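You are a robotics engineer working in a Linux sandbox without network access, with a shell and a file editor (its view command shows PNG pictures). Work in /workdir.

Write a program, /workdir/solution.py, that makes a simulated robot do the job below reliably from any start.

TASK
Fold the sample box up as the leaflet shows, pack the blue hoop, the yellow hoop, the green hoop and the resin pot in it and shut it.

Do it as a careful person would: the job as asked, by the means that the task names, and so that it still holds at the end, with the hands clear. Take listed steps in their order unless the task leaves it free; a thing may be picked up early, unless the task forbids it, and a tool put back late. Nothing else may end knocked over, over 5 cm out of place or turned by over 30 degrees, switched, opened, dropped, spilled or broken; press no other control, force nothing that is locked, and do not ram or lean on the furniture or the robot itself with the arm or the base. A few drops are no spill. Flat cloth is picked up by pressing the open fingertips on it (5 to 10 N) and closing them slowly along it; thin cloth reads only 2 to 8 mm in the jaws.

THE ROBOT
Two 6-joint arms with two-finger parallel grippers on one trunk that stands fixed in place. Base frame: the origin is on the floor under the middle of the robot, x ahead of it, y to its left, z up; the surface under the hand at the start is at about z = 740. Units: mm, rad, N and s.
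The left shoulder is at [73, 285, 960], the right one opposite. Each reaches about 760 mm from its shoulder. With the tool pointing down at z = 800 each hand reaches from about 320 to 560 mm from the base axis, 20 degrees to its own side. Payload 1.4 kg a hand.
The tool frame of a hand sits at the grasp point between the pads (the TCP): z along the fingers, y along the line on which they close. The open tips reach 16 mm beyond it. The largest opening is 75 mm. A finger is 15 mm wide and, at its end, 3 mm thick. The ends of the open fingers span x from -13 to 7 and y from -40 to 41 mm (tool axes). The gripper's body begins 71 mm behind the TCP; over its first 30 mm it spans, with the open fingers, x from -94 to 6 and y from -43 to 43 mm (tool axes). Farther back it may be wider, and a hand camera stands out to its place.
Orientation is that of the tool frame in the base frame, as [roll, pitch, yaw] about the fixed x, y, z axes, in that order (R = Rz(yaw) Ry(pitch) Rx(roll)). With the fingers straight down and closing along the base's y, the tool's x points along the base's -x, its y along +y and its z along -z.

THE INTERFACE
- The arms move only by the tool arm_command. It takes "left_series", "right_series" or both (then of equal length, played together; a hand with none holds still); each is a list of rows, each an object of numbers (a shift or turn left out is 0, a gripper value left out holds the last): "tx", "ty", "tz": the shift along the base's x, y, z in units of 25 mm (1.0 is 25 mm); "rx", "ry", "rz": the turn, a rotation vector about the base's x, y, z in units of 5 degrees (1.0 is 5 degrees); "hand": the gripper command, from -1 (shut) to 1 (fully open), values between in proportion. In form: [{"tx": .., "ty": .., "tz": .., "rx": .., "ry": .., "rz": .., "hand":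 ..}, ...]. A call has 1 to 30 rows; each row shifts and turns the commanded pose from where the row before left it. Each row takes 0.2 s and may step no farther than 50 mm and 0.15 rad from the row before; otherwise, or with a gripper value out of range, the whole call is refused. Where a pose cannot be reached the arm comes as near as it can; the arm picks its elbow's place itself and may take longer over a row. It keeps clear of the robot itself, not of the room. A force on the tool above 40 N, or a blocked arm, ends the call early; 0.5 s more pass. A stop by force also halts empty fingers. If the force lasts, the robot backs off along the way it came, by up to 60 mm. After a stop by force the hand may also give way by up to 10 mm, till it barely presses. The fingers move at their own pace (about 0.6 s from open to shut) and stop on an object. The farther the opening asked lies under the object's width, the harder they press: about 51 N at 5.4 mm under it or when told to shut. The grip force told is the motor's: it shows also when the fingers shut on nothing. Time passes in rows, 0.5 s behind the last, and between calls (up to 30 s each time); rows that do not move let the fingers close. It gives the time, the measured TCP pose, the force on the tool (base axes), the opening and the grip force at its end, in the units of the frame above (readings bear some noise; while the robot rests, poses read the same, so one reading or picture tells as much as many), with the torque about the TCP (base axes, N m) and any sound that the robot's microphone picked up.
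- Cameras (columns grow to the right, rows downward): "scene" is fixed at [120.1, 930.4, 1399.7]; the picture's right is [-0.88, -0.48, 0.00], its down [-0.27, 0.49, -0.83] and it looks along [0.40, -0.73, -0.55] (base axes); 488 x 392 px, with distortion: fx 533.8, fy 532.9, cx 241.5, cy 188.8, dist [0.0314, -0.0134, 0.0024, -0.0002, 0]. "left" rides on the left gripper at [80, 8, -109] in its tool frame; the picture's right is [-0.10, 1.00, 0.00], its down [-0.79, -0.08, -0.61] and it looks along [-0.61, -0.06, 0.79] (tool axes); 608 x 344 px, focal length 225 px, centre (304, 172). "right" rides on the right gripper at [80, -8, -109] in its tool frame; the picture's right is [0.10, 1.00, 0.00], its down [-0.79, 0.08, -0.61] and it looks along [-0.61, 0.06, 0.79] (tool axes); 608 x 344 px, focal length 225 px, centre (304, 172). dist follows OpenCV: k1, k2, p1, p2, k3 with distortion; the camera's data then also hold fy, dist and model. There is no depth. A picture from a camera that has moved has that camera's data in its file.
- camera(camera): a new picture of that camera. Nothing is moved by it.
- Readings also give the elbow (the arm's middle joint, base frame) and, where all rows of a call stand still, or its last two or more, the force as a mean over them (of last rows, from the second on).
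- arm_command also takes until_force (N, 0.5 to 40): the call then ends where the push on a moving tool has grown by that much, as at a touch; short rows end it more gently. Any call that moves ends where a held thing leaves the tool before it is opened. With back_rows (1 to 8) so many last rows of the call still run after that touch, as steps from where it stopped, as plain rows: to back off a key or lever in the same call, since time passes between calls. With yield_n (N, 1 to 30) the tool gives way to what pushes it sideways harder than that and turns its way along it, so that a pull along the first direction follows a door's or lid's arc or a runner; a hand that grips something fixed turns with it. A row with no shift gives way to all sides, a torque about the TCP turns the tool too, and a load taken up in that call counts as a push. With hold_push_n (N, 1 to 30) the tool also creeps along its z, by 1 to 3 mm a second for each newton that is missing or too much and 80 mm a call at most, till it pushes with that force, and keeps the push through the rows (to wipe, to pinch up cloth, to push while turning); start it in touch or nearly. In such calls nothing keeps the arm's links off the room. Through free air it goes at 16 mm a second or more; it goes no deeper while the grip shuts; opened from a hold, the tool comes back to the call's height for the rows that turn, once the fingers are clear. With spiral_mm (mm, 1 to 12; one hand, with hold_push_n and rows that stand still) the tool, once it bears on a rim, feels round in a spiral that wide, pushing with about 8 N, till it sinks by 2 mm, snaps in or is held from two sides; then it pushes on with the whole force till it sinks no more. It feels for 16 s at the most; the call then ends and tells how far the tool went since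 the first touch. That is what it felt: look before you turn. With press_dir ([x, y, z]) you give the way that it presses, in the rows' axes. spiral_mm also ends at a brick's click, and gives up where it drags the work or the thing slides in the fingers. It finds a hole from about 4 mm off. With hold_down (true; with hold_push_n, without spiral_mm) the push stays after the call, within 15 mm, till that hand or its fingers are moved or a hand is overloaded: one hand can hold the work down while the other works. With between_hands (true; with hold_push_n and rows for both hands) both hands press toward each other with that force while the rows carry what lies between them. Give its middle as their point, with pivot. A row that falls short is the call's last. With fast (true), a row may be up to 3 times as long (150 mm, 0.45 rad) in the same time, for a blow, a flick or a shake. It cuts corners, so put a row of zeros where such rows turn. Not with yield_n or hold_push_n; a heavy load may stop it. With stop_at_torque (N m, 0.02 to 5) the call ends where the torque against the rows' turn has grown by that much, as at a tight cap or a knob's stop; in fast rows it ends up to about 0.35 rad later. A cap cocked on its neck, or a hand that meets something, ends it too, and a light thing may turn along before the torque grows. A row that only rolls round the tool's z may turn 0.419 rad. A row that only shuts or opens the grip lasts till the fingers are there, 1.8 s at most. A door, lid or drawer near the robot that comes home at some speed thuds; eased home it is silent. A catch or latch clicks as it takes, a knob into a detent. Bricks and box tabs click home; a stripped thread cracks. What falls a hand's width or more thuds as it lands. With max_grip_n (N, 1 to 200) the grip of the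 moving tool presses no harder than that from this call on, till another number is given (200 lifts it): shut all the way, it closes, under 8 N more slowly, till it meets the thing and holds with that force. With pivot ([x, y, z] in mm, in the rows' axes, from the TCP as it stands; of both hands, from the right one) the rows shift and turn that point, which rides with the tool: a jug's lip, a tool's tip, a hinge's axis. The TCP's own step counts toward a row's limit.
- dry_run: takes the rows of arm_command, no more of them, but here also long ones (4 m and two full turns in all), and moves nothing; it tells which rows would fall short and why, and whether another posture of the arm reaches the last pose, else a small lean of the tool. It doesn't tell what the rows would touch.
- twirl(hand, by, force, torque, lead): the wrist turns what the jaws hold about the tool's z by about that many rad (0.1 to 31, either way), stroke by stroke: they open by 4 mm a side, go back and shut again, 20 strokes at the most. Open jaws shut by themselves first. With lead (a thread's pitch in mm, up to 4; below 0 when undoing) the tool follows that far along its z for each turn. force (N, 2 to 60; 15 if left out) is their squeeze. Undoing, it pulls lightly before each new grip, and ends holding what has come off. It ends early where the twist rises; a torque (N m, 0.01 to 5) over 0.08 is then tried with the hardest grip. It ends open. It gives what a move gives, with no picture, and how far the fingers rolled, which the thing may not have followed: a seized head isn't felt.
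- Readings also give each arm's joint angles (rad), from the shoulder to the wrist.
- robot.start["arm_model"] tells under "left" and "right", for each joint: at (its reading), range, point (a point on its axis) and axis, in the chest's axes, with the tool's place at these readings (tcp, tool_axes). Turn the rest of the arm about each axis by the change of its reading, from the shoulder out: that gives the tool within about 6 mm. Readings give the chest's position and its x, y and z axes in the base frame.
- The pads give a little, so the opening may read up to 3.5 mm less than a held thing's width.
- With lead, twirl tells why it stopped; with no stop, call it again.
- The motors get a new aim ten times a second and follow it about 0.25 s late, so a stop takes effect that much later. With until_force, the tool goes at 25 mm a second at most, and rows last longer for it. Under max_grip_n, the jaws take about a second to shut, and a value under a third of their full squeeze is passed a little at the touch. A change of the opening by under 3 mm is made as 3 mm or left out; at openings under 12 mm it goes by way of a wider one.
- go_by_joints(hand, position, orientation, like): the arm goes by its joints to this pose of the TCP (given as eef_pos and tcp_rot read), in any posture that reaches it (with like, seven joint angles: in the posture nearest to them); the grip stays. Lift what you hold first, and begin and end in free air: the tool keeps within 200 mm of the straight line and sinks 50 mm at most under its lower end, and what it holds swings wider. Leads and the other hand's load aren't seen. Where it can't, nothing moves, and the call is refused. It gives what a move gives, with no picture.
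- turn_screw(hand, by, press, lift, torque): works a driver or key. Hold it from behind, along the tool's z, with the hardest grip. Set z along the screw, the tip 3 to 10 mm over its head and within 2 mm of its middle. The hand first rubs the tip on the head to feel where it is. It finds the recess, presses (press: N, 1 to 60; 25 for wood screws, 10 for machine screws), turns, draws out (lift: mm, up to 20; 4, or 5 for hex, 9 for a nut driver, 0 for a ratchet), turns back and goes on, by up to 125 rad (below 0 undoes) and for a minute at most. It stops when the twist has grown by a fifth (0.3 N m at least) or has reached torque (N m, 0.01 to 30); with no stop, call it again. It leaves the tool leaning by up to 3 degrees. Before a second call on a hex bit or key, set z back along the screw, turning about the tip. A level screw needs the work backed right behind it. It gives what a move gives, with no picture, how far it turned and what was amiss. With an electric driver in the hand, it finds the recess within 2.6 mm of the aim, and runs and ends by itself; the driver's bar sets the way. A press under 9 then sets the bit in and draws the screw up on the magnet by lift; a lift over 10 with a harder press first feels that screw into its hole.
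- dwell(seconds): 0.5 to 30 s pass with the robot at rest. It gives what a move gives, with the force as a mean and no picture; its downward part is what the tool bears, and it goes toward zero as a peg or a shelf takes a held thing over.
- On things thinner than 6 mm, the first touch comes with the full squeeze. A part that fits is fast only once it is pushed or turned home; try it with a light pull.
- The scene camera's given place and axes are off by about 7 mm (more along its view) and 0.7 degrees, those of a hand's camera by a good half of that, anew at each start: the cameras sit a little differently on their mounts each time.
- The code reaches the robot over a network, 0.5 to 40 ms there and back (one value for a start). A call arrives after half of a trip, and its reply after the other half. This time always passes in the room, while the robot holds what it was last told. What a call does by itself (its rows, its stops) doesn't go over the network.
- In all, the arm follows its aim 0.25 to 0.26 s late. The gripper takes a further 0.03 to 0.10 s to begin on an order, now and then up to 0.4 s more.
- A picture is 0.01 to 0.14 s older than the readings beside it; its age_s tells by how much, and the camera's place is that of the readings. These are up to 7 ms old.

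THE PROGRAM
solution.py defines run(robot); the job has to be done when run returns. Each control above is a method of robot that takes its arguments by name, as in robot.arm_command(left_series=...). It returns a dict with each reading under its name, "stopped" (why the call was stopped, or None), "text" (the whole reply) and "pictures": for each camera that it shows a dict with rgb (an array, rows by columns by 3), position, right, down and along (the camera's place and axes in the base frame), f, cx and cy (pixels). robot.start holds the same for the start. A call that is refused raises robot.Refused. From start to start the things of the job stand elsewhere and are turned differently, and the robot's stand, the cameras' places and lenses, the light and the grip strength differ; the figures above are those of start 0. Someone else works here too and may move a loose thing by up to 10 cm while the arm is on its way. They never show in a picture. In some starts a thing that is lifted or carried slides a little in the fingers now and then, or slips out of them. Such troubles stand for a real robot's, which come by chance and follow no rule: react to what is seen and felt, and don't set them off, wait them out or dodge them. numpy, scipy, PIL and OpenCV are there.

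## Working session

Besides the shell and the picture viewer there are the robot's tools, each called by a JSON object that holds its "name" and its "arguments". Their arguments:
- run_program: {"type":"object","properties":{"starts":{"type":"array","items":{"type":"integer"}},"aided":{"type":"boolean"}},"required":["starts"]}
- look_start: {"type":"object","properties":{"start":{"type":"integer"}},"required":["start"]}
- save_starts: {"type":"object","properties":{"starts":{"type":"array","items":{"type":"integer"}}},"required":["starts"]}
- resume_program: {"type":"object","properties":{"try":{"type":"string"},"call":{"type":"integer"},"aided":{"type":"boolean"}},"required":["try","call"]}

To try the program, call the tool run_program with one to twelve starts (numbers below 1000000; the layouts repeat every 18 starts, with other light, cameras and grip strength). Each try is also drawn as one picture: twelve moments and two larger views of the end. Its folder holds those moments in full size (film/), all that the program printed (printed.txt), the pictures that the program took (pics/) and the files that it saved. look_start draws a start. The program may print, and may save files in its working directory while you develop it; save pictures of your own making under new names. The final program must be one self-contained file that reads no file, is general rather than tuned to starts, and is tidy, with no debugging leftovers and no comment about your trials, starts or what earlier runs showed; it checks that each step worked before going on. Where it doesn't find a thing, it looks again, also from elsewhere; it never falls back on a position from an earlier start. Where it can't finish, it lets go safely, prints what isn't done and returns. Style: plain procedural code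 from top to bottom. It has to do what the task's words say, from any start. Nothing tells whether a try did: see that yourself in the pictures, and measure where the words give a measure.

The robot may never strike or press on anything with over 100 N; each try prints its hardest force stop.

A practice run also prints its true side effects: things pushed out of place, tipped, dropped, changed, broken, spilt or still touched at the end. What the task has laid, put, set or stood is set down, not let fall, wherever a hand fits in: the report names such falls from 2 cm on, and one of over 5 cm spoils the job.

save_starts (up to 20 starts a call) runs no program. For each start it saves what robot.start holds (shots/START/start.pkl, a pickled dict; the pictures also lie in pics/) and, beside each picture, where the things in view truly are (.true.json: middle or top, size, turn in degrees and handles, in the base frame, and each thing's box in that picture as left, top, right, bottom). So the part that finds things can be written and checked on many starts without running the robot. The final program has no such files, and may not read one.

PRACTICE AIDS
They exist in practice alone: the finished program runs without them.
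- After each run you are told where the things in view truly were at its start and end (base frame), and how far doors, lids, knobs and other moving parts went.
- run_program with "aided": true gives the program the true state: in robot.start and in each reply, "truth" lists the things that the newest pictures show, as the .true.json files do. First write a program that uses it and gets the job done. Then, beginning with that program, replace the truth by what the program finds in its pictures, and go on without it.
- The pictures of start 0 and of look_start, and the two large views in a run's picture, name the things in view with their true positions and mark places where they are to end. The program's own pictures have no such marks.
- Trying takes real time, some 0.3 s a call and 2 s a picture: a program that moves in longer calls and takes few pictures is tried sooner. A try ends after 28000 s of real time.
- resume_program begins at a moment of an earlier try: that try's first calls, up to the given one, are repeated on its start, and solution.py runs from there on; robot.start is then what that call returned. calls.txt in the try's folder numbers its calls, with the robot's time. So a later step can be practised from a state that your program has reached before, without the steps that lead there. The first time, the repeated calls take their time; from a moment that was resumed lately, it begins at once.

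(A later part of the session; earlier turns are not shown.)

```bash
cd /workdir && cat prim2.py
```

```text
from lib import *
from t9 import ikv
UP=np.array([0,0,1.]); OTHER={'left':'right','right':'left'}; ZERO=np.zeros(3)
def A(*x): return np.array(x,float)
def unit(v): v=np.array(v,float); return v/np.linalg.norm(v)
def setopen(h,o,**kw): return grip(h,o/37.5-1,**kw)
def locate():
    b=S['truth']['sample box']; setbox(b['centre'],b['yaw']+90)
def angle(n): return S['truth'][n]['now']
def look(h,say=True):
    pic(h); locate()
    if say: ang()
def go(h,way,**kw):
    """waypoints (tip,R,force,opening) in the box frame"""
    B=S['B'][1]; kw.setdefault('say',False)
    return path(h,[(W(*w[0]),B@w[1],B@(w[2] if len(w)>2 else ZERO),*w[3:]) for w in way],**kw)
def at(h): p,R=now(h); return tobox(p),S['B'][1].T@R
def aim(h): p,R=S['aim'][h]; return tobox(p),S['B'][1].T@R
def grid():
    out=[]
    for t in range(0,61,5):
        for az in np.linspace(0,360,max(1,int(np.sin(t*D)*72)),endpoint=False):
            L=ex(np.array([np.sin(az*D),-np.cos(az*D),0])*t*D)
            out+=[L@rz(r*D)@DOWN for r in range(0,360,10)]
    return np.array(out)
GRID=grid()
CORN=np.array([[-4.5,-2,0],[-4.5,2,0],[4,-2,0],[4,2,0]])
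def support(R,n): return (CORN@R.T@n).max()
def shape(o):
    P=[]
    for s in (8,18,30,44,58,72,87):
        t=1+.1*s
        P+=[(x,g*(o/2+t),16-s,t) for g in (1,-1) for x in np.linspace(6.5-t,-2-.95*s+t,2+s//22)]
    P+=[(x,y,-88,18) for x in (-78,-44,-10) for y in (-36,0,36)]+[(-44,0,z,36) for z in (-120,-166)]+[(80,0,-109,22),(50,0,-115,12),(22,0,-118,12)]
    P=np.array(P,float); P[:,:3]-=TIP; return P
def spheres(h,p,R,o=0):
    """base-frame spheres of the arm with its tip at the box-frame pose"""
    p,R=W(*p),S['B'][1]@R; P=shape(o); s,e,w,c=fk(h,want(h,p,R),True)[2]
    arm=[np.r_[a+(b-a)*k+S['cal'][h][6:9],38] for a,b,n in ((c,w,2),(w,e,6),(e,s,5)) for k in np.arange(1,n+1)/n]
    return np.vstack([np.c_[p+P[:,:3]@R.T,P[:,3]],arm])
from scipy.spatial.distance import cdist
from scipy.spatial import cKDTree
def gap(X,Y):
    big=X[X[:,3]>9]
    g=min((big[:,2]-big[:,3]).min()-740,(np.hypot(np.maximum(0,X[:,0]-156),np.maximum(0,X[:,2]-850))-X[:,3]).min())
    return min(g,(cdist(X[:,:3],Y[:,:3])-X[:,3:]-Y[:,3]).min(initial=99))
def best(h,P,R,cost,avoid=(),o=0,need=.15,room=15):
    """P (n,k,3), R (n,k,3,3): n ways of k poses each; the cheapest that is in reach and clear"""
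    c=S['cal'][h]; O,B=S['B']; n=len(cost); k=max(P.shape[-2],R.shape[-3]); P=np.broadcast_to(P,(n,k,3)); R=np.broadcast_to(R,(n,k,3,3))
    ix=np.argsort(cost)[:8000]; Rs=B@R[ix]
    q=ikv(h,O+P[ix]@B.T-c[6:9]-Rs@TIP,Rs)[0]-c[:6]*D
    m=np.minimum(np.minimum(q-LO,HI-q).min(-1),(q[...,2]-BEND)/2-.1).min(1)
    sc=cost[ix]+300*np.maximum(0,need-m)+1000*(m<0); top=(1e9,); avoid=np.vstack([np.zeros((0,4)),*avoid])
    if len(avoid):
        Z=shape(o)[-15:]; Y=avoid[avoid[:,3]>7]; jj=np.argsort(sc)[:3000]
        C=(O+P[ix[jj]]@B.T)[:,:,None]+np.einsum('nkij,sj->nksi',Rs[jj],Z[:,:3])
        g=(cKDTree(Y[:,:3]).query(C,k=1)); g=np.min([(cdist(C.reshape(-1,3),y[None,:3]).reshape(C.shape[:3])-y[3]-Z[:,3]).min((1,2)) for y in Y[np.unique(g[1])]],0)
        pre=sc+1e4; pre[jj]=sc[jj]+2*np.maximum(0,room-g)+3*np.maximum(0,8-g)
    else: pre=sc
    for j in np.argsort(pre)[:300]:
        if pre[j]>top[0]: break
        X=np.vstack([spheres(h,p,r,o) for p,r in zip(P[ix[j]],R[ix[j]])]); g=gap(X,avoid)
        s=sc[j]+2*max(0,room-g)+3*max(0,8-g)
        if s<top[0]: top=(s,j,g,X)
    s,j,g,X=top; Rb=R[ix[j],0]
    S['pick']=f'{h[0]} cost {s:.0f} m {m[j]:.2f} gap {g:.0f} z {deg(Rb[:2,2]).round()} cam {np.degrees(np.arctan2(Rb[1,0],Rb[0,0])):.0f}'
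    return ix[j],X,s
def deg(x): return np.degrees(np.arcsin(np.clip(x,-1,1)))
STIFF=GRID@unit([46,0,182])
def body(h): return spheres(h,*aim(h),S['last'][h+'_opening'])
def goto(h,P,R,o=0,z=75):
    p,Q=aim(h)
    if p[2]<z-10: go(h,[(A(p[0],p[1],z),Q)])
    travel(h,W(P[0],P[1],z),S['B'][1]@R,o)
def touch(h,P,R):
    """lower the tip on to P; gives how much higher than expected it met something"""
    go(h,[(P+UP*8,R)],free=True,step=15); go(h,[(P-UP*6,R)],until_force=3,step=3)
    return at(h)[0][2]-P[2]
def holdplan(h,spots,avoid):
    out=[]
    for P in spots:
        P=A(*P,2.8); i,X,s=best(h,A(P,P+UP*75),GRID[:,None],np.degrees(np.arccos(-STIFF[:,2]))*.5,avoid,need=.2,room=30); out.append((s,P,GRID[i],X,S['pick']))
    s,P,R,X,t=min(out,key=lambda x:x[0]); S['cost']=s; return P,R
def hold(h,P,R,N=22):
    goto(h,P,R); touch(h,P+UP*support(R,-UP),R); go(h,[(at(h)[0],R,-UP*N)])
def letgo(h,z=75):
    p,R=at(h); p[2]=aim(h)[0][2]; go(h,[(p+UP*5,R)],step=5); go(h,[(A(*p[:2],z),R)])
PAN={'left side':((0,86.5),(0,1),48.5),'right side':((0,-86.5),(0,-1),48.5),'inner wall':((-123.8,0),(-1,0),47.5),'left lid wing':((195,81.7),(0,1),40.3),'right lid wing':((195,-81.7),(0,-1),40.3),'lid flap':((245.4,0),(1,0),38.8)}
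def panel(name):
    O,e,L=PAN[name]; O=np.r_[O,1.4]; e=np.r_[e,0.]
    return O,e,L,lambda t:e*np.cos(t*D)+UP*np.sin(t*D)
def span(I,T,s,lam):
    c=unit(T-I); z=unit(-UP+c*c[2]); R=np.array([np.cross(s*c,z),s*c,z]).T@ry(-lam*D)
    return (I+T)/2+R@[-4*np.sign(lam),0,0],R
def tell(h,how,t):
    p,R=at(h); p=p+R@[4*np.sign(how[1]),0,0]; o=S['last'][h+'_opening']; d=R[:,1]*how[0]*o/2
    print(t,p-d,p+d,o,S['B'][1].T@S['last'][h+'_wrist_force'])
def liftplan(h,name,avoid=(),roll=32,X=16):
    O,e,L,ray=panel(name); I=O-X*e+UP*1.4; opts=[(s,lam) for s in (1,-1) for lam in range(-15,36,5)]; wide=X+L+9
    ways=[[span(I+UP*z,I+UP*z+o*ray(t),s,lam) for z,o,t in ((0,wide,-2.5),(0,wide-12,roll),(70,wide,0))] for s,lam in opts]
    i,Y,c=best(h,A(*[[p for p,_ in w] for w in ways]),A(*[[r for _,r in w] for w in ways]),A(*[abs(l-14)*.4 for _,l in opts]),avoid,70); print('lift',S['pick'])
    S['cost']=c; return opts[i],Y
def lift(h,name,how,roll=32,X=16,cycles=3):
    O,e,L,ray=panel(name); I=O-X*e+UP*1.4; F=-UP*18; wide=X+L+9; t0=-2.8
    at_=lambda o,t,z=0:span(I+UP*z,I+UP*z+o*ray(t),*how)
    goto(h,*at_(wide,t0),wide); look(h,False)
    I[2]+=touch(h,*at_(wide,t0))
    go(h,[(*at_(wide,t0),F)])
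    for c in range(cycles):
        d=(0,11,17,20)[c]; gap=lambda t:X*np.cos(t*D)+np.sqrt(L*L-(d+X*np.sin(t*D))**2)
        go(h,[(*at_(gap(0),t0),F)],hand=25/37.5-1,max_grip_n=12); o=setopen(h,25,max_grip_n=12)[h+'_opening']
        chord=lambda t:o+gap(t)-gap(0)
        r=go(h,[(*at_(chord(t),t),F) for t in np.r_[-2.2,-1.6,-1,0,2,4,np.arange(roll,5,-3.5)[::-1]]],step=4)
        print('lifted',o,r[h+'_opening'],f'want {chord(roll):.1f} roll {deg(at(h)[1][2,1]):.1f}',r['stopped'],end=' '); ang()
        go(h,[(*at_(chord(t),t),F) for t in np.arange(roll,14,-4)],step=4)
        go(h,[(*at_(wide,16),F,wide)]+[(*at_(wide,t),F) for t in (16,8,t0) if c<cycles-1],step=3,max_grip_n=200)
    go(h,[(*at_(wide,16,6),ZERO),at_(wide,16,70)],step=12)
def sweepplan(h,name,avoid=(),alpha=24):
    O,e,L,ray=panel(name); a=np.cross(e,UP)
    i,X,c=best(h,A(O+L*ray(0),O+L*ray(60),O+32*ray(136),O+L*e+UP*75),GRID[:,None],abs(deg(-STIFF@e)-alpha)+.3*abs(deg(STIFF@a))+.7*abs(deg(GRID[:,:,1]@a)),avoid)
    S['cost']=c; return GRID[i],X
def sweep(h,name,R,goal,a0,H=3):
    O,e,L,ray=panel(name); low=support(R,-UP); z=R[:,2]
    goto(h,O+(L+12)*e,R); look(h,False); r=L-13
    def edge(t,x=0):
        d=min(12,(L*np.sin(a0*D)-low-2.5)/-z[2])-(t>a0)
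        return O+L*ray(t)+d*z+e*(support(R,-e)+.2*d+1+x)
    go(h,[(edge(a0,10)-z*15,R)],free=True); go(h,[(edge(a0,10),R)],free=True)
    def face(t):
        m=ray(t+90); return O+r*ray(t)-m*(1.4+support(R,m)),R,m*(2+t/50)
    go(h,[(edge(a0),R,-e*H)]+[(edge(t),R,-e*H) for t in np.arange(76,a0+4,-8)[::-1]],step=3,say=True)
    go(h,[face(t) for t in np.arange(goal,89,-11)[::-1]],step=4,say=True)
    if goal>170: go(h,[(face(goal)[0],R,-UP*13)],say=True)
    go(h,[(face(t)[0]+UP*3,R) for t in (135,110,85) if t<goal]+[(O+35*e+UP*40,R),(O+35*e+UP*75,R)],step=8)
def hinge(side,end,sa):
    """ear: hinge foot, hinge direction, flat direction, inward direction"""
    up=A(0,side*np.cos(sa*D),np.sin(sa*D)); return A(end*65.7,side*86.5,1.4),up,A(end,0,0),A(0,-side*np.sin(sa*D),np.cos(sa*D))
def earname(side,end): return f"{'left' if side>0 else 'right'} {'back' if end>0 else 'front'} ear"
def blade(s):
    """corners of the finger on +y, at its tip and s farther up, from the middle of its tip"""
    return A(*[(x,y,-t) for t in (0,s) for x in (-4.5-.95*t,4) for y in (-1,1+.2*t)])
def twistway(side,end,s,lam,b0,b1):
    out=[]
    for b in np.linspace(b0,b1,9):
        O,up,f,n=hinge(side,end,np.interp(b,(-5,20),(90,84))); d=f*np.cos(b*D)+n*np.sin(b*D); m=s*np.cross(up,d)
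        R=ex(np.cross(-up,d)*lam*D)@np.array([np.cross(m,-up),m,-up]).T; out.append((O+22*up+d*(38+.3*lam-5*(R[:,0]@d)*-1),R))
    return out
def twistplan(h,side,end,b0,avoid=()):
    opts=[(s,lam,b0,b1) for s in (1,-1) for lam in range(-20,31,5) for b1 in (60,70,80,90)]; ways=[twistway(side,end,*o)[::4] for o in opts]
    i,X,c=best(h,A(*[[w[0] for w in x] for x in ways]),A(*[[w[1] for w in x] for x in ways]),A(*[abs(o[1])*.3+(90-o[3])*.4 for o in opts]),avoid,50); print('twist',opts[i],S['pick'])
    return twistway(side,end,*opts[i]),X
def twist(h,way):
    P,R=way[0]; goto(h,P-R[:,2]*45,R,50); look(h,False)
    go(h,[(P-R[:,2]*40,R),(P,R)],free=True,step=15); print(setopen(h,0,max_grip_n=25)[h+'_opening'])
    go(h,way[1:5],step=5,say=True); go(h,way[5:],step=5,say=True)
    go(h,way[-2:-5:-1],step=8); P,R=aim(h); setopen(h,40,max_grip_n=200); go(h,[(P+UP*55,R)],say=True)
def earway(side,end,s,lam,r=38,hh=30):
    def point(b,o,back=0):
        O,up,f,n=hinge(side,end,np.interp(b,(20,60,120,165),(84,78,80,91)) if back>=0 else 91); R=ex(np.cross(-up,[1,0,0])*lam*D)@np.array([np.cross(s*n,-up),s*n,-up]).T
        pts=(blade(15/np.cos(lam*D))*[1,s,1])@R.T; pts-=np.outer(pts@up,up)
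        d=f*np.cos(b*D)+n*np.sin(b*D); m=n*np.cos(b*D)-f*np.sin(b*D)
        w=np.exp(pts@(m-.5*d*(b<45))/2); mid=w@pts/w.sum()
        return O+hh*up+r*d-mid-m*(1.4+back+((pts-mid)@m).max())-n*(o/2+1),R,(back==0)*(m*b/50*(b<=120)-f*(b>120)*3*np.sin(b*D)),o
    return point
def earplan(h,side,end,avoid=()):
    opts=[(s,lam) for s in (1,-1) for lam in range(-10,36,5)]
    ways=[[earway(side,end,*o)(b,56) for b in (0,0,90,160)] for o in opts]; P=A(*[[w[0] for w in x] for x in ways]); R=A(*[[w[1] for w in x] for x in ways]); P[:,0,2]=75
    i,X,c=best(h,P,R,A(*[abs(lam-(24 if end<0 else 10))*.5 for s,lam in opts]),avoid,56); print('ear',opts[i],S['pick'])
    return earway(side,end,*opts[i]),X
def ear(h,point):
    P,R=point(0,56,3)[:2]
    goto(h,P-R[:,2]*40,R,56); look(h,False)
    go(h,[(P-R[:,2]*35,R),(P,R)],free=True,step=15)
    go(h,[point(b,56) for b in range(15,106,15)],step=5,say=True)
    go(h,[point(b,o) for b,o in ((120,45),(135,36),(150,27),(165,17),(172,12))],step=4,say=True)
    go(h,[point(b,o,-.1) for b,o in ((150,25),(135,33),(120,39),(100,44),(70,44))]+[(point(70,44,-.1)[0]+UP*45,R)],step=6)
def slide(h,to):
    """drag the box to the base-frame place"""
    d=np.r_[tobox(np.r_[to,740])[:2],0]; P=A(0,0,2.8)
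    i,X,c=best(h,A(P,P+d,P+UP*75),GRID[:,None],np.degrees(np.arccos(-STIFF[:,2]))*.5,[body(OTHER[h])],need=.2); R=GRID[i]; print('slide',S['pick'])
    hold(h,P,R,10); p=aim(h)[0]; F=-UP*10+unit(d)*3.3
    go(h,[(p,R,F),(p+d,R,F),(p+d,R,-UP*10)],step=8,say=True); letgo(h); look(h)

def moved(to,k):
    """the box-frame turn and shift that take the box k of the way to the base-frame pose"""
    return rz(k*(to[2]-S['yaw'])*D),k*tobox(A(to[0],to[1],740))
def carry(to,sa):
    out=[]
    for h in SG:
        opts=[]
        for side in (1,-1):
            O,up,f,n=hinge(side,1,sa); P=O*[0,1,1]+28*up
            for lean in ((0,) if sa>85 else (8,16,90-sa)):
                _,up,f,n=hinge(side,1,90-lean)
                opts+=[(P+UP*0,ex(n*lam*D)@np.array([np.cross(s*n,-up),s*n,-up]).T,abs(lam)*.2+(90-sa-lean)*.5) for s in (1,-1) for lam in range(-30,31,10)]
        M=[moved(to,k) for k in (0,0,.5,1,1)]; up=A(60,0,0,0,60)
        P=A(*[[Q@p+t+UP*z for (Q,t),z in zip(M,up)] for p,R,c in opts]); R=A(*[[Q@R for Q,t in M] for p,R,c in opts])
        i,X,c=best(h,P,R,A(*[o[2] for o in opts]),(),30); out.append((c,h,opts[i],X,S['pick']))
    c,h,(P,R,_),X,t=min(out,key=lambda x:x[0]); print('carry',P,t)
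    park(OTHER[h])
    goto(h,P-R[:,2]*45,R,36); look(h,False)
    go(h,[(P-R[:,2]*35,R),(P,R)],free=True,step=15); r=setopen(h,0,max_grip_n=15); print('pinch',r[h+'_opening'])
    go(h,[(Q@P+t,Q@R) for Q,t in (moved(to,k) for k in np.linspace(.1,1,10))],step=15,free=True)
    p,Q=aim(h); setopen(h,30,max_grip_n=200); go(h,[(p-Q[:,2]*50,Q)]); look(h)
def park(h):
    p,R=S['aim'][h]
    if p[2]<860: path(h,[(A(p[0],p[1],860),R)],say=False)
    travel(h,A(300,-330*SG[h],930),DOWN)
def chain(a,t,r):
    """a point of the inner wall at t degrees, the front wall being at a, and the way its outer face is pushed"""
    ray=lambda t:A(-np.cos(t*D),0,np.sin(t*D))
    return A(-69.1,0,1.4)+47.9*ray(a)+6.8*ray(a+.25*(t-a))+r*ray(t),ray(t+90)
def wallway(s,lam,a0=15):
    e=A(-1,0,0); frame=lambda t:ry(-t*D)@ex(A(lam*D,0,0))@np.array([np.cross(s*-e,-UP),s*-e,-UP]).T
    R=frame(24); z=R[:,2]; d=lambda t:np.interp(t,(50,76),((47.5*np.sin(a0*D)-support(R,-UP)-2)/-z[2],10))
    edge=lambda t,x=0:chain(0,t,47.5)[0]+d(t)*z+e*(support(R,-e)+.2*d(t)+1+x)
    out=[(edge(a0,10)-z*15,R,ZERO,0),(edge(a0,10),R,ZERO,0)]+[(edge(t),R,-e*3,0) for t in np.linspace(a0,76,8)]
    for a,t,tilt,o in ((8,84,24,0),(16,94,20,20),(30,110,14,42),(50,125,8,55),(70,143,3,55),(87,162,0,55),(93,175,0,55),(94,186,0,55),(94,198,0,52),(92,214,0,45),(90,230,0,35),(90,245,0,26),(90,257,0,19)):
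        R=frame(tilt); P,m=chain(a,t,36)
        out.append((P-m*(1.4+(blade(0)@R.T@m).max())-s*R[:,1]*(o/2+1),R,m*2.5*(t<200),o))
    return out
def wallplan(h,avoid=()):
    opts=[(s,lam) for s in (1,-1) for lam in range(-30,31,5)]; ways=[wallway(*o)[1::3] for o in opts]
    i,X,c=best(h,A(*[[w[0] for w in x] for x in ways]),A(*[[w[1] for w in x] for x in ways]),A(*[abs(lam)*.5 for s,lam in opts]),avoid,50); print('wall',opts[i],S['pick'])
    return wallway(*opts[i]),X
def wall(h,way):
    goto(h,*way[0][:2]); look(h,False)
    go(h,way[:1],free=True); go(h,way[1:2],free=True)
    for i,j in ((2,10),(10,14),(14,16),(16,17),(17,19),(19,20),(20,21),(21,23)): go(h,way[i:j],step=3 if i==2 else 4,say=True)
    pic('scene'); pic(h); save('straddle')
    for g in (8,15,25): print(setopen(h,0,max_grip_n=g)[h+'_opening'],end=' '); ang()
    save('squeezed')

def nudge(h,side):
    """push a side upright from outside"""
    O,e,L,ray=panel('left side' if side>0 else 'right side'); R,X=sweepplan(h,'left side' if side>0 else 'right side')
    face=lambda t:(O+36*ray(t)-ray(t+90)*(1.4+support(R,ray(t+90))),R)
    goto(h,*face(55),z=90); hold(OTHER[h],*holdplan(OTHER[h],[(0,-side*50)],[X]))
    go(h,[face(55)],free=True); go(h,[face(93),face(93),face(60),(face(60)[0]+UP*60,R)],step=5); letgo(OTHER[h]); park(OTHER[h]); park(h)
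def fine(*n): print(*[f"{k}={S['truth'][k]['now']}" for k in n if k in S['truth']])
def sounds(r): return [l for l in r['text'].split('\n') if 'click' in l or 'sound' in l]

def crease(name,goal,spots,cycles=2):
    out=[]
    for h in SG:
        R,X=sweepplan(h,name); c=S['cost']; H=holdplan(OTHER[h],spots,[X]); out.append((c+S['cost'],h,R,H))
    c,h,R,H=min(out,key=lambda x:x[0]); g=OTHER[h]
    how,X=liftplan(h,name,[body(g)],32,7); lift(h,name,how,32,7,cycles); look(h); a0=angle(name) if name in S['truth'] else 13
    O,e,L,ray=panel(name); goto(h,O+(L+12)*e,R); hold(g,*H)
    sweep(h,name,R,goal,min(a0,15)-1); letgo(g); park(g); look(h); park(h)
def wallway2(s,lam,v,a0=15):
    return [(P+A(0,v,0),R,F,o) for P,R,F,o in wallway(s,lam,a0)]
def pressplan(g,v,avoid):
    P=A(-62.8,v,54); z=GRID[:,:,2]
    i,X,c=best(g,A(P,P+UP*20),GRID[:,None],abs(deg(z[:,0]))+.2*abs(deg(z[:,1]))+.4*np.degrees(np.arccos(-STIFF[:,2])),avoid,4,need=.25,room=20)
    return c,P,GRID[i],S['pick']
def wallplan2(h,a0=15):
    out=[]
    for v in (-55,-25,25,55):
        opts=[(s,lam,v,a0) for s in (1,-1) for lam in range(-30,31,10)]; ways=[wallway2(*o)[1::3] for o in opts]
        i,X,c=best(h,A(*[[w[0] for w in x] for x in ways]),A(*[[w[1] for w in x] for x in ways]),A(*[abs(o[1])*.3 for o in opts]),(),50); t=S['pick']
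        if c>200: continue
        way=wallway2(*opts[i]); Y=spheres(h,A(-65,v,22),way[-1][1],9)
        for w in (45,70):
            p=pressplan(OTHER[h],-np.sign(v)*w,[Y]); out.append((c+p[0],way,X,p[1],p[2],f'{opts[i][:3]} {t} / {p[1][1]} {p[3]}'))
    return min(out,key=lambda x:x[0],default=(999,0,0,0,0,''))
def tabs(r,h):
    print(r[h+'_opening'],r[h+'_wrist_force'],at(h)[0],sounds(r),end=' '); pic('scene'); a=[angle(n) if n in S['truth'] else 0 for n in ('front wall','wall top','inner wall')]; c=np.cumsum(a)*D
    print(a,'tab u %.2f z %.2f'%(-69.1-np.cos(c)@[47.9,6.8,50.5],1.4+np.sin(c)@[47.9,6.8,50.5]))
def wall2(h,way):
    P,R=way[1][:2]; Q=A(P[0]-4,P[1],support(R,-UP)); dz=touch(h,Q,R); print('dz',dz); way=[(P+UP*dz,*x) for P,*x in way]
    go(h,[(Q+UP*(dz+4),R),way[1]],step=4)
    for i,j in ((2,10),(10,14),(14,17),(17,20),(20,23)): go(h,way[i:j],step=3 if i==2 else 4,say=True)
    tabs(setopen(h,0,max_grip_n=40),h); tabs(setopen(h,0,max_grip_n=6),h)
def lift(h,name,how,rolls=(36,40,40),X=7,say=True):
    O,e,L,ray=panel(name); I=O-X*e+UP*1.4; F=-UP*20; o=X+L+9; t0=-2.8
    at_=lambda o,t,z=0:span(I+UP*z,I+UP*z+o*ray(t),*how)
    goto(h,*at_(o,t0),o); look(h,False)
    I[2]+=touch(h,*at_(o,t0))
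    go(h,[(*at_(o,t0),F*.8)])
    for c,roll in enumerate(rolls):
        go(h,[(*at_(o-7,t0),F*.8)],hand=25/37.5-1,max_grip_n=10); o=setopen(h,25,max_grip_n=10)[h+'_opening']; log=[o]
        steps=np.r_[-2.2,-1.4,0,2,4,np.arange(roll,5,-3.5)[::-1]]
        for part in np.array_split(steps,3):
            o=go(h,[(*at_(o,t),F) for t in part],hand=(o-3.2)/37.5-1,step=4,max_grip_n=10)[h+'_opening']; log+=[o,round((S['B'][1].T@S['last'][h+'_wrist_force'])[2])]
        if say: print('lifted',log,f'roll {deg(at(h)[1][2,1]):.1f}',end=' '); ang()
        go(h,[(*at_(o,t),F) for t in np.arange(roll,14,-4)],step=4); o+=7
        go(h,[(*at_(o,14),F*.6,o)]+[(*at_(o,t),F*.7) for t in (14,6,t0) if c<len(rolls)-1],step=3,max_grip_n=200)
    go(h,[(*at_(o,14,6),ZERO),at_(o,14,70)],step=12)
def hold(h,P,R,N=27):
    goto(h,P,R); dz=touch(h,P+UP*support(R,-UP),R); r=go(h,[(at(h)[0],R,-UP*N)]); print('held dz %.1f'%dz,r[h+'_wrist_force'],r['stopped'])
def sweep(h,name,R,goal,a0,H=3):
    O,e,L,ray=panel(name); low=support(R,-UP); z=R[:,2]; r=L-13
    d=lambda t:np.interp(t,(50,76),(min(12,(L*np.sin(a0*D)-low)/-z[2]),12))
    edge=lambda t,x=0:O+L*ray(t)+d(t)*z+e*(support(R,-e)+.2*d(t)+1+x)
    Q=edge(a0,10); Q[2]=low; dz=touch(h,Q,R); O=O+UP*dz; print('dz',dz)
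    go(h,[(edge(a0,10)+UP*2,R),(edge(a0,6),R)],step=4)
    def face(t):
        m=ray(t+90); return O+r*ray(t)-m*(1.4+support(R,m)),R,m*(2+t/50)
    go(h,[(edge(a0),R,-e*H)]+[(edge(t),R,-e*H) for t in np.arange(76,a0+4,-8)[::-1]],step=3,say=True)
    go(h,[face(t) for t in np.arange(goal,89,-11)[::-1]],step=4,say=True)
    go(h,[(face(t)[0]+UP*3,R) for t in (135,110,85) if t<goal]+[(O+35*e+UP*40,R),(O+35*e+UP*75,R)],step=8)
def crease(name,goal,spots,rolls=(36,40,40)):
    out=[]
    for h in SG:
        R,X=sweepplan(h,name); c=S['cost']; H=holdplan(OTHER[h],spots,[X]); out.append((c+S['cost'],h,R,H))
    c,h,R,H=min(out,key=lambda x:x[0]); g=OTHER[h]
    how,X=liftplan(h,name,[body(g)],max(rolls),7); lift(h,name,how,rolls); look(h); a0=angle(name) if name in S['truth'] else 13
    O,e,L,ray=panel(name); goto(h,O+(L+12)*e,R); hold(g,*H)
    sweep(h,name,R,goal,a0); letgo(g); park(g); look(h); park(h)
def resync(h,p):
    call('go_by_joints',hand=h,position=list(p),orientation=[np.pi,0,np.pi]); S['cmd'][h]=(A(*p),Rot.from_euler('xyz',[np.pi,0,np.pi]).as_matrix()); S['aim'][h]=now(h); S['dir'][h]=np.zeros(6); S['bias'][h]=np.zeros(6); S['F'][h]=ZERO
def arc(L,X,a0,goal,top):
    """rows of (panel angle, roll of the hand, opening) that fold a panel, the inner tip standing X inside its crease"""
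    out=[]; t=max(-2.6,min(a0-58,25))
    for a in np.arange(a0,goal+.1,1.):
        c,s=np.cos(a*D),np.sin(a*D); x,z=X+L*c,L*s-1.4; tip=np.degrees(np.arctan2(.68*L*s-1.4*c-1.4,X+.68*L*c+1.4*s))
        if a==a0: depth=z*np.cos(t*D)-x*np.sin(t*D)
        stick=np.degrees(np.arctan2(z,x)-np.arcsin(min(1,depth/np.hypot(x,z))))
        if stick>top and a-top<55: break
        t=min(top,max(t,stick) if a<100 else np.clip(tip,t-1,t+1)); edge=x*np.cos(t*D)+z*np.sin(t*D)
        if edge<3: break
        out.append((a,t,edge+1.4*np.sin((a-t)*D) if a<90+t else (X*s+1.4*(1+c))/np.sin((a-t)*D)))
    return np.array(out)
def compass(h,name,how,X,a0,goal,top=38):
    O,e,L,ray=panel(name); I=O-X*e+UP*1.4; F=-UP*20; way=arc(L,X,a0,goal,top); t0=way[0,1]; wide=min(75,way[0,2]+9)
    def at_(o,t,z=0): J=I+UP*(z+2*np.sin(max(t,0)*D)); return span(J,J+o*ray(t),*how)
    goto(h,*at_(wide,t0),wide); look(h,False)
    P,R=at_(wide,t0); go(h,[(P-R[:,2]*45,R)],free=True); I[2]+=touch(h,P,R); go(h,[(*at_(wide,t0),F*.8)]); log=[]; off=0
    if a0<45:
        go(h,[(*at_(way[0,2]+2,t0),F*.8)],hand=25/37.5-1,max_grip_n=10); off=setopen(h,25,max_grip_n=10)[h+'_opening']-way[0,2]; log=[round(off,1)]
    s=np.r_[0,np.cumsum(np.maximum(abs(np.diff(way[:,1]))/np.where(way[1:,1]<3,1.2,3.5),abs(np.diff(way[:,2]))/3.1))]
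    pts=np.array([np.interp(np.linspace(0,s[-1],int(s[-1])+2),s,w) for w in way.T]).T
    for part in np.array_split(pts,max(3,len(pts)//6)):
        bite=lambda a,t:np.interp(a-t,(50,65),(1,0))
        r=go(h,[(*at_(o+off*bite(a,t),t),F,o+(off-3)*bite(a,t)) for a,t,o in part],step=9,max_grip_n=10 if part[0,0]-part[0,1]<55 else 22); a,t,o=part[-1]
        if bite(a,t)==1: off=r[h+'_opening']-o
        log+=[f"[{a:.0f} o{o:.0f}/{r[h+'_opening']:.0f} g{r[h+'_grip_force']:.0f} F{r[h+'_wrist_force'][2]:.0f} {angle(name) if name in S['truth'] else -1:.0f}]"]
    print(name,'X',X,*log,r['stopped'] or ''); rest=.583*(way[-1,0]-14.6)+3
    back=[p for p in pts[::-1] if p[0]>rest]; a,t,o=back[-1]; o+=off*bite(a,t)
    go(h,[(*at_(o+off*bite(a,t),t),F*.7,o+off*bite(a,t)) for a,t,o in back],step=9,max_grip_n=200)
    o=min(75,o+8); P,R=at_(o,t); go(h,[(P,R,F*.3,o),(P-R[:,2]*5,R),(P-R[:,2]*50,R)],step=12)
    return rest
def fold(h,name,goal):
    L=panel(name)[2]; a=0; how,X=liftplan(h,name,[body(OTHER[h])],38,20)
    for k in range(5):
        X=7 if a<10 else min(L+8,68-L*np.cos(a*D)); want=compass(h,name,how,round(X),a,goal); look(h,False); a=angle(name) if name in S['truth'] else want; print('rest',round(want),a,S['truth']['sample box']['centre'])
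        if want>.583*(goal-16)+3: break
def uz(t): return A(np.cos(t*D),0,np.sin(t*D))
def lidpoint(lam,s,d=0,b=None):
    b=np.interp(lam,(0,45,79,110,137,161,180),(0,28,49,65,77.5,85,90)) if b is None else b
    return A(69,0,1.4)+48.4*uz(b)+s*uz(lam)+d*uz(lam+90)
def across(s,lam,t): return ry(-t*D)@ex(A(lam*D,0,0))@np.array([np.cross(A(s,0,0),-UP),A(s,0,0),-UP]).T
def choose(h,opts,make,cost,avoid=(),o=0):
    ways=[make(*k) for k in opts]
    i,X,c=best(h,A(*[[w[0] for w in x] for x in ways]),A(*[[w[1] for w in x] for x in ways]),A(*[cost(*k) for k in opts]),avoid,o); print(opts[i],S['pick'])
    return opts[i],ways[i],X
def shut(h,g):
    horn=lambda s,lam,v:[(A(-62.5,v,50.7+z),across(s,lam,30)) for z in (3.5,40)]
    k,(low,high),Y=choose(g,[(s,lam,v) for s in (1,-1) for lam in range(-30,31,10) for v in (-25,0,25)],horn,lambda s,lam,v:abs(lam)*.3+abs(v)*.2,o=5)
    raise_=lambda s,lam:[(lidpoint(a,128,13,.55*a),across(s,lam,np.interp(a,(0,75),(-5,42)))) for a in range(0,76,15)]
    k,way,X=choose(h,[(s,lam) for s in (1,-1) for lam in range(-20,21,10)],raise_,lambda s,lam:abs(lam)*.3,[Y],30)
    def over(s,lam,v):
        out=[]
        for a in (20,35,50,65,80,95,110,125,140,150,158,164,170,176,180):
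            R=across(s,lam,np.interp(a,(20,110,180),(-32,-24,-18))); z=R[:,2]; m=uz(a+90)
            P=lidpoint(a,128,-1.4)+20*z+A(support(R,A(-1,0,0))+6,0,0) if a<75 else lidpoint(a,106,-1.4)-m*support(R,m)
            out.append((P+A(0,v,0),R))
        return out
    k,sw,X=choose(h,[(s,lam,v) for s in (1,-1) for lam in range(-30,31,10) for v in (-30,0,30)],over,lambda s,lam,v:abs(lam)*.3+abs(v)*.1,[Y])
    P,R=way[0]; goto(h,P,R,30,90); look(h,False)
    goto(g,*low,5,90); print(touch(g,*low)); go(g,[(at(g)[0],low[1],-UP*14)])
    go(h,[(P+UP*40,R),(P,R)],free=True); print(setopen(h,0,max_grip_n=15)[h+'_opening'])
    go(h,way[1:],step=15,say=True); go(h,way[4:1:-1],step=15); P,R=way[2]; go(h,[(P,R,ZERO,30),(P,R),(P-R[:,2]*50,R)],max_grip_n=200,say=True)
    P,R=sw[0]; travel(h,W(*P+A(25,0,70)),S['B'][1]@R,0); go(h,[(P+A(25,0,0),R)],free=True); save('under')
    for i,j in ((0,4),(4,7),(7,9),(9,10),(10,11),(11,12),(12,13)):
        go(h,sw[i:j],step=12 if j<9 else 5); pic('scene'); print(at(h)[0]-aim(h)[0],end=' '); fine('back wall','lid','lid flap','left lid wing','right lid wing')
        if j in (10,12): pic(g)
    save('entered'); go(g,[(low[0]+A(0,0,5),low[1]),(high[0]-A(25,0,0),high[1])])
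    go(h,sw[13:],step=4,say=True)
    for f in (10,20): r=go(h,[(*sw[-1],-UP*f)]); print(sounds(r)); pic('scene'); fine('back wall','lid','lid flap','left lid wing','right lid wing')
    letgo(h,120); call('dwell',seconds=2); pic('scene'); pic(g); fine('back wall','lid','lid flap','left lid wing','right lid wing')
```

```bash
cd /workdir && cat solution.py; ls runs/055_start0 runs/055_start0/pics | head -60; cat runs/055_start0/printed.txt; cat t3.py t7.py t6.py dev.py show.py half.txt
```

```text
import sys; sys.path.insert(0,'/workdir')
from prim2 import *
def run(robot):
    init(robot,state='/workdir/runs/054_start0/wing2.pkl')
    shut('left','right')
runs/055_start0:
calls.txt
entered.pkl
film
film.png
pics
printed.txt
solution.py
under.pkl

runs/055_start0/pics:
565_left.json
565_left.png
579_scene.json
579_scene.png
581_scene.json
581_scene.png
583_scene.json
583_scene.png
585_scene.json
585_scene.png
586_right.json
586_right.png
588_scene.json
588_scene.png
590_scene.json
590_scene.png
591_right.json
591_right.png
593_scene.json
593_scene.png
597_scene.json
597_scene.png
599_scene.json
599_scene.png
603_scene.json
603_scene.png
604_right.json
604_right.png
(1, 0, 0) r cost 0 m 0.64 gap 77 z [30.  0.] cam 90
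(1, -20) l cost 1071 m -0.07 gap 68 z [ -5. -20.] cam 92
(1, -10, 0) l cost 9 m 0.49 gap 12 z [-31. -10.] cam 95
-0.6480256654818533
2.6
UNREACHABLE -0.07 [0.8 0.9 1.  1.6 2.4 0.8]
503 l aim [126.    0.  160.3] err [ 8.1 -7.6  5.7] F [4.7 4.1 3.4] o 2.8 16.3  | fw=90 iw=90 llw=90 ls=89 l=19 lf=68 rfe=90 rlw=90 rs=89 wt=89 386 -29 741 -1 0
505 l aim [208.6  17.1 136. ] err [ 0.2 -6.6  0.3] F [ 0.8  0.  -0.9] o 29.6 0.1  | fw=90 iw=90 llw=90 ls=89 l=4 lf=78 rfe=90 rlw=90 rs=89 wt=89 384 -28 741 0 0
SAVED under call 507
[ 3.8 -4.4 -0.2] lid=13.1 lid flap=78.3 left lid wing=90.1 right lid wing=90.5
[ 2.4 -1.6 -1.2] lid=14.8 lid flap=78.3 left lid wing=90.1 right lid wing=90.5
[ 3.8 -2.9 -1.6] lid=44.4 lid flap=78.3 left lid wing=90.1 right lid wing=90.5
[ 5.8 -2.5 -0.5] back wall=90.5 lid=55.4 lid flap=81.7 left lid wing=90.1 right lid wing=90.5
[ 9.7 -1.6  4.6] back wall=90.5 lid=60.0 lid flap=87.7 left lid wing=90.1 right lid wing=90.5
[13.8 -0.2 10.3] back wall=90.5 lid=60.7 lid flap=85.7 left lid wing=90.1 right lid wing=90.5
TEXT 522 stopped in row 3 (left hand): the force on the tool passed its limit at 42 N (the readings are from after the stop); the commanded pose is now the measured one
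[0. 0. 0.] back wall=87.6 lid=63.4 lid flap=84.7 left lid wing=90.1 right lid wing=90.5
SAVED entered call 523
525 l aim [-37.   -0.   52.5] err [-6.4  1.4 -0.3] F [ 5.4  1.5 12.3] o 0.0 0.0  | bw=90 fw=89 iw=88 llw=90 l=89 lf=-23 rfe=90 rlw=90 rs=89 wt=91 382 -48 741 -1 0
[]
back wall=89.6 lid=94.1 lid flap=-79.8 left lid wing=90.1 right lid wing=90.4
[]
back wall=89.6 lid=94.1 lid flap=-79.8 left lid wing=90.1 right lid wing=90.4
back wall=84.6 lid=71.6 lid flap=-9.9 left lid wing=90.1 right lid wing=90.4
from dev import *
from kin import *
from lib import rv,ex,D
import glob,sys
from scipy.ndimage import map_coordinates
HALF=np.array([(-171.5,0),(-171.5,30),(-174,31),(-174,64),(-171.5,65),(-171.5,81.5),(-117,81.5),(-117,88),(-124,88),(-124,121),(-103,133),(-67,133),(-67,135),(67,135),(67,133),(101,133),(120,121),(120,88),(124,85),(130,98),(145,110),(162,118),(218,118),(232,82),(245,82),(245,77),(284,65),(284,0)])
try: HALF=np.loadtxt('half.txt')
except Exception: pass
OUT=np.vstack([HALF,(HALF*[1,-1])[::-1][1:]])
def samples(step=5):
    P=[];N=[]
    for a,b in zip(OUT[:-1],OUT[1:]):
        L=np.linalg.norm(b-a)
        if L<9: continue
        n=int(L/step); t=(b-a)/L
        for s in np.linspace(2,L-2,n): P.append(np.r_[a+t*s,2.8]); N.append([-t[1],t[0],0])
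    return np.array(P),np.array(N)
P,N=samples()
def proj(p,Rc,tc,X):
    C=(X-tc)@Rc; return C[:,:2]/C[:,2:]*p['f']+[p['cx'],p['cy']],C
def fit(p,Rc,tc):
    im=p['rgb'].astype('f4'); ch=cv2.GaussianBlur(im[...,0]-im[...,2],(0,0),.7); br=cv2.GaussianBlur(im.max(2),(0,0),1)
    for w in (30,30,20,20,12,8,5,3,3,3):
        uv,C=proj(p,Rc,tc,P); n=proj(p,Rc,tc,P+np.c_[N[:,1],-N[:,0],N[:,2]])[0]-uv; n=np.c_[-n[:,1],n[:,0]]; n/=np.linalg.norm(n,axis=1)[:,None]
        n*=np.sign(((proj(p,Rc,tc,P+N)[0]-uv)*n).sum(1))[:,None]
        s=np.arange(-w-5,w+5.1,.5); Q=uv[:,None]+n[:,None]*s[:,None]
        c=map_coordinates(ch,[Q[...,1],Q[...,0]],order=1,cval=np.nan); b=map_coordinates(br,[Q[...,1],Q[...,0]],order=1,cval=0)
        g=np.nan_to_num(c[:,8:-12]-c[:,12:-8])*(b[:,20:]>100)*(c[:,:-20]>20)
        k=g.argmax(1); i=np.arange(len(k)); ok=(g[i,k]>12)&(k>0)&(k<g.shape[1]-1)&(C[:,2]>20)
        kk=np.clip(k,1,g.shape[1]-2); a_,b_,c_=g[i,kk-1],g[i,kk],g[i,kk+1]
        d=s[10:-10][k]+.25*(a_-c_)/np.minimum(a_-2*b_+c_,-1e-3)
        tgt=((uv*n).sum(1)+d)[ok]
        for _ in range(4):
            def res(x): return (proj(p,ex(x[:3])@Rc,tc+x[3:],P[ok])[0]*n[ok]).sum(1)-tgt
            r=res(np.zeros(6)); J=np.array([(res(e*1e-4)-r)/1e-4 for e in np.eye(6)]).T
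            W=1/(1+(r/(w/5))**2)
            x=-np.linalg.solve((J.T*W)@J+np.diag([1e3]*3+[.01]*3)*w/3,(J.T*W)@r)
            Rc=ex(x[:3])@Rc; tc=tc+x[3:]
    return Rc,tc,np.median(abs(r)),ok.sum()
if __name__=='__main__':
  out={}; acc=0; wt=0
  for d,c,yaw in (('runs/004_start0',[375.2,17,740],9.8),('runs/004_start14',[459,78,740],-1.6)):
    B=rz(yaw*D)
    for f in sorted(glob.glob(d+'/[lr]*.pkl')):
        p=pickle.load(open(f,'rb')); R0=np.array([p['right'],p['down'],p['along']]).T
        Rc,tc,e,n=fit(p,B.T@R0,B.T@(p['position']-c))
        R1=B@Rc; t1=B@tc+c; h=f.split('/')[-1][:-6]
        tcp=np.array(p['last'][h+'_eef_pos']); tt=t1+R1@R0.T@(tcp-p['position'])
        print(f[5:],round(e,2),n,'rot',rv(R1@R0.T)/D,'tool',rv(R0.T@R1)/D,'tcp',tt-tcp)
        out[f]=(R1,t1,e,n)
        if e<.45 and n>100:
            q=dict(p,position=tc,right=Rc[:,0],down=Rc[:,1],along=Rc[:,2])
            im=np.rot90(topview(q,-190,300,-150,150,.3,2.8),-1).astype('f4')
            U,V=np.meshgrid(np.arange(300,-190,-.3)[::-1],np.arange(150,-150,-.3)); dd=(U-tc[0])**2+(V-tc[1])**2+tc[2]**2
            w=cv2.erode((cv2.blur(im.max(2),(15,15))>85).astype('u1'),np.ones((31,31)))*(tc[2]/dd**1.5*1e4)**2
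            acc=acc+im*w[...,None]; wt=wt+w
  pickle.dump(out,open('fits.pkl','wb'))
  im=np.clip(acc/(wt[...,None]+1e-12),0,255).astype('u1')[:,:,::-1].copy(); cv2.imwrite('v/mosaic.png',im)
  for u in range(-180,300,10): cv2.line(im,(round((u+190)/.3),0),(round((u+190)/.3),20 if u%50==0 else 8),(0,0,255))
  for v in range(-150,150,10): cv2.line(im,(0,round((150-v)/.3)),(20 if v%50==0 else 8,round((150-v)/.3)),(0,0,255))
  for q in OUT: cv2.circle(im,(round((q[0]+190)/.3),round((150-q[1])/.3)),2,(0,0,255),-1)
  cv2.imwrite('v/a.png',im)
from lib import *
from scipy.optimize import least_squares
import t6
F=pickle.load(open('fits.pkl','rb')); np.set_printoptions(precision=2)
from dev import start
for d,i in (('004_start0',0),('004_start14',14)):
  cal={}
  for h in SG:
    data=[(pic_q(h,pickle.load(open(f,'rb'))),F[f][0],F[f][1]) for f in sorted(F) if f'{d}/{h}' in f]
    uv=t6.tips(start(i)['pictures'][h]['rgb'],((215,275),(335,395)))
    def res(x):
        out=[]
        for q,R1,t1 in data:
            tc,Rc=true_cam(h,q,x); X=t1+R1@[0,0,150]
            out.append(np.r_[rv(R1@Rc.T)/D/.3,(Rc@R1.T@(X-t1)+tc-X)/1.])
        C=(np.array([[6.5,-39.4,16],[6.5,39.4,16]])-MT[h]-x[12:15])@ex(x[9:12]*D)@MR[h]
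        e=C[:,:2]/C[:,2:]*225+[304,172]-uv
        return np.r_[np.ravel(out),x/np.r_[[3]*6,[15]*3,[.5]*3,[4]*3],e.ravel()/.4]
    s=least_squares(res,np.zeros(15),loss='soft_l1',f_scale=2); r=s.fun[:-19].reshape(-1,6)
    print(d,h,s.x,np.median(abs(r),0)*1.48,s.fun[-4:]*.4); cal[h]=s.x
  pickle.dump(cal,open(f'cal{i}.pkl','wb'))
from dev import *
from lib import *
np.set_printoptions(precision=2)
def tips(rgb,boxes):
    out=[]
    for x0,x1 in boxes:
        g=cv2.resize(rgb[125:185,x0:x1].max(2).astype('f4'),None,fx=4,fy=4,interpolation=cv2.INTER_LINEAR)
        dark=np.percentile(g[-20:],8); bg=np.median(g[:20])
        m=(g<(dark+min(bg,140))/2).astype('u1'); m=cv2.morphologyEx(m,cv2.MORPH_OPEN,np.ones((7,7)))
        n,l,st,_=cv2.connectedComponentsWithStats(m); k=1+st[1:,4].argmax(); ys,xs=np.nonzero(l==k); y=ys.min()
        out.append([(xs[ys<y+14].mean()+.5)/4-.5+x0,y/4-.5+125])
    return np.array(out)
MR={'left':np.array([[-.097,.995,0],[-.787,-.077,-.612],[-.609,-.06,.791]]).T}; MR['right']=MR['left']*[[-1,1,1],[1,-1,-1],[-1,1,1]]
for h in SG:
    A=[]
    for i in range(18):
        p=start(i)['pictures'][h]
        try: A.append(tips(p['rgb'],((215,275),(335,395))).ravel())
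        except Exception: pass
    A=np.array(A); m=np.median(A,0); A=A[abs(A-m).max(1)<12]; m=A.mean(0); print(h,len(A),m,A.std(0),(A[:,2]-A[:,0]).std())
    o=np.array([80,-7.8*SG[h],-109])
    for uv in m.reshape(2,2):
        r=MR[h]@[(uv[0]-304)/225,(uv[1]-172)/225,1]; print('   tip',o+r*(16+109)/r[2])
    for d,i in (('004_start0',0),('004_start14',14)):
        T=np.array([tips(pickle.load(open(f'runs/{d}/{h}{k:02d}.pkl','rb'))['rgb'],((275,335),))[0] for k in range(16)])
        print('   shut',np.median(T,0),'open',tips(start(i)['pictures'][h]['rgb'],((215,275),(335,395))).ravel())
import numpy as np, cv2, pickle, json
from scipy.spatial.transform import Rotation as Rot
def ray(p,uv):
    uv=np.atleast_2d(np.array(uv,float))
    K=np.array([[p['f'],0,p['cx']],[0,p.get('fy',p['f']),p['cy']],[0,0,1]])
    n=cv2.undistortPoints(uv[:,None],K,np.array(p.get('dist',np.zeros(5)),float))[:,0]
    return n[:,:1]*np.array(p['right'])+n[:,1:]*np.array(p['down'])+np.array(p['along'])
def hit(p,uv,z=740):
    r=ray(p,uv); o=np.array(p['position'])
    return o+r*((z-o[2])/r[:,2:3])
def start(i): return pickle.load(open(f'/workdir/shots/{i}/start.pkl','rb'))
def truth(i):
    T={}
    for c in ['scene','left','right']:
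        for t in json.load(open(f'/workdir/shots/{i}/pics/000_{c}.true.json'))['things']: T[t['name']]=t
    return T
def topview(p,x0,x1,y0,y1,s,z=740):
    X,Y=np.meshgrid(np.arange(x1,x0,-s),np.arange(y1,y0,-s),indexing='ij')
    P=np.stack([X,Y,np.full_like(X,z)],-1).reshape(-1,3)-np.array(p['position'])
    C=P@np.array([p['right'],p['down'],p['along']]).T
    n=C[:,:2]/C[:,2:]
    k=np.array(p.get('dist',np.zeros(5)));r2=(n**2).sum(1,keepdims=True)
    x,y=n[:,:1],n[:,1:]
    n=n*(1+k[0]*r2+k[1]*r2**2)+np.hstack([2*k[2]*x*y+k[3]*(r2+2*x*x),k[2]*(r2+2*y*y)+2*k[3]*x*y])
    u=(n[:,0]*p['f']+p['cx']);v=(n[:,1]*p.get('fy',p['f'])+p['cy'])
    u[C[:,2]<=0]=-9
    return cv2.remap(p['rgb'],u.reshape(X.shape).astype('f4'),v.reshape(X.shape).astype('f4'),cv2.INTER_CUBIC)
import sys,pickle,cv2,numpy as np,glob
d=sorted(glob.glob(f'/workdir/runs/{sys.argv[1]}*'))[0]; s=float(sys.argv[2]); cols=int(sys.argv[3]); ims=[]
for n in sys.argv[4:]:
    p=pickle.load(open(f'{d}/{n}.pkl','rb')); im=p['rgb'][:,:,::-1]
    im=cv2.resize(im,(608,344)) if p.get('hand')=='scene' else im[::-1,::-1]
    im=cv2.resize((255*(im/255)**.8).astype('u1'),None,fx=s,fy=s,interpolation=cv2.INTER_CUBIC if s>1 else cv2.INTER_AREA); cv2.putText(im,n,(5,20),0,.7,(0,0,255),2); ims.append(im)
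while len(ims)%cols: ims.append(ims[0]*0)
cv2.imwrite('/workdir/v/a.png',np.vstack([np.hstack(ims[r:r+cols]) for r in range(0,len(ims),cols)]))
-1.713000000000000114e+02 0.000000000000000000e+00
-1.713000000000000114e+02 2.900000000000000000e+01
-1.743000000000000114e+02 3.100000000000000000e+01
-1.743000000000000114e+02 6.400000000000000000e+01
-1.713000000000000114e+02 6.600000000000000000e+01
-1.713000000000000114e+02 8.070000000000000284e+01
-1.240000000000000000e+02 8.350000000000000000e+01
-1.210000000000000000e+02 8.350000000000000000e+01
-1.210000000000000000e+02 9.000000000000000000e+01
-1.260000000000000000e+02 9.000000000000000000e+01
-1.260000000000000000e+02 1.225000000000000000e+02
-1.045000000000000000e+02 1.330000000000000000e+02
-6.700000000000000000e+01 1.330000000000000000e+02
-6.700000000000000000e+01 1.350000000000000000e+02
6.700000000000000000e+01 1.350000000000000000e+02
6.700000000000000000e+01 1.330000000000000000e+02
1.010000000000000000e+02 1.330000000000000000e+02
1.207000000000000028e+02 1.225000000000000000e+02
1.207000000000000028e+02 9.000000000000000000e+01
1.240000000000000000e+02 8.300000000000000000e+01
1.255000000000000000e+02 9.200000000000000000e+01
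1.300000000000000000e+02 9.850000000000000000e+01
1.450000000000000000e+02 1.105000000000000000e+02
1.660000000000000000e+02 1.220000000000000000e+02
2.225000000000000000e+02 1.220000000000000000e+02
2.375000000000000000e+02 8.300000000000000000e+01
2.454000000000000057e+02 8.300000000000000000e+01
2.454000000000000057e+02 7.700000000000000000e+01
2.841999999999999886e+02 6.500000000000000000e+01
2.841999999999999886e+02 0.000000000000000000e+00
```

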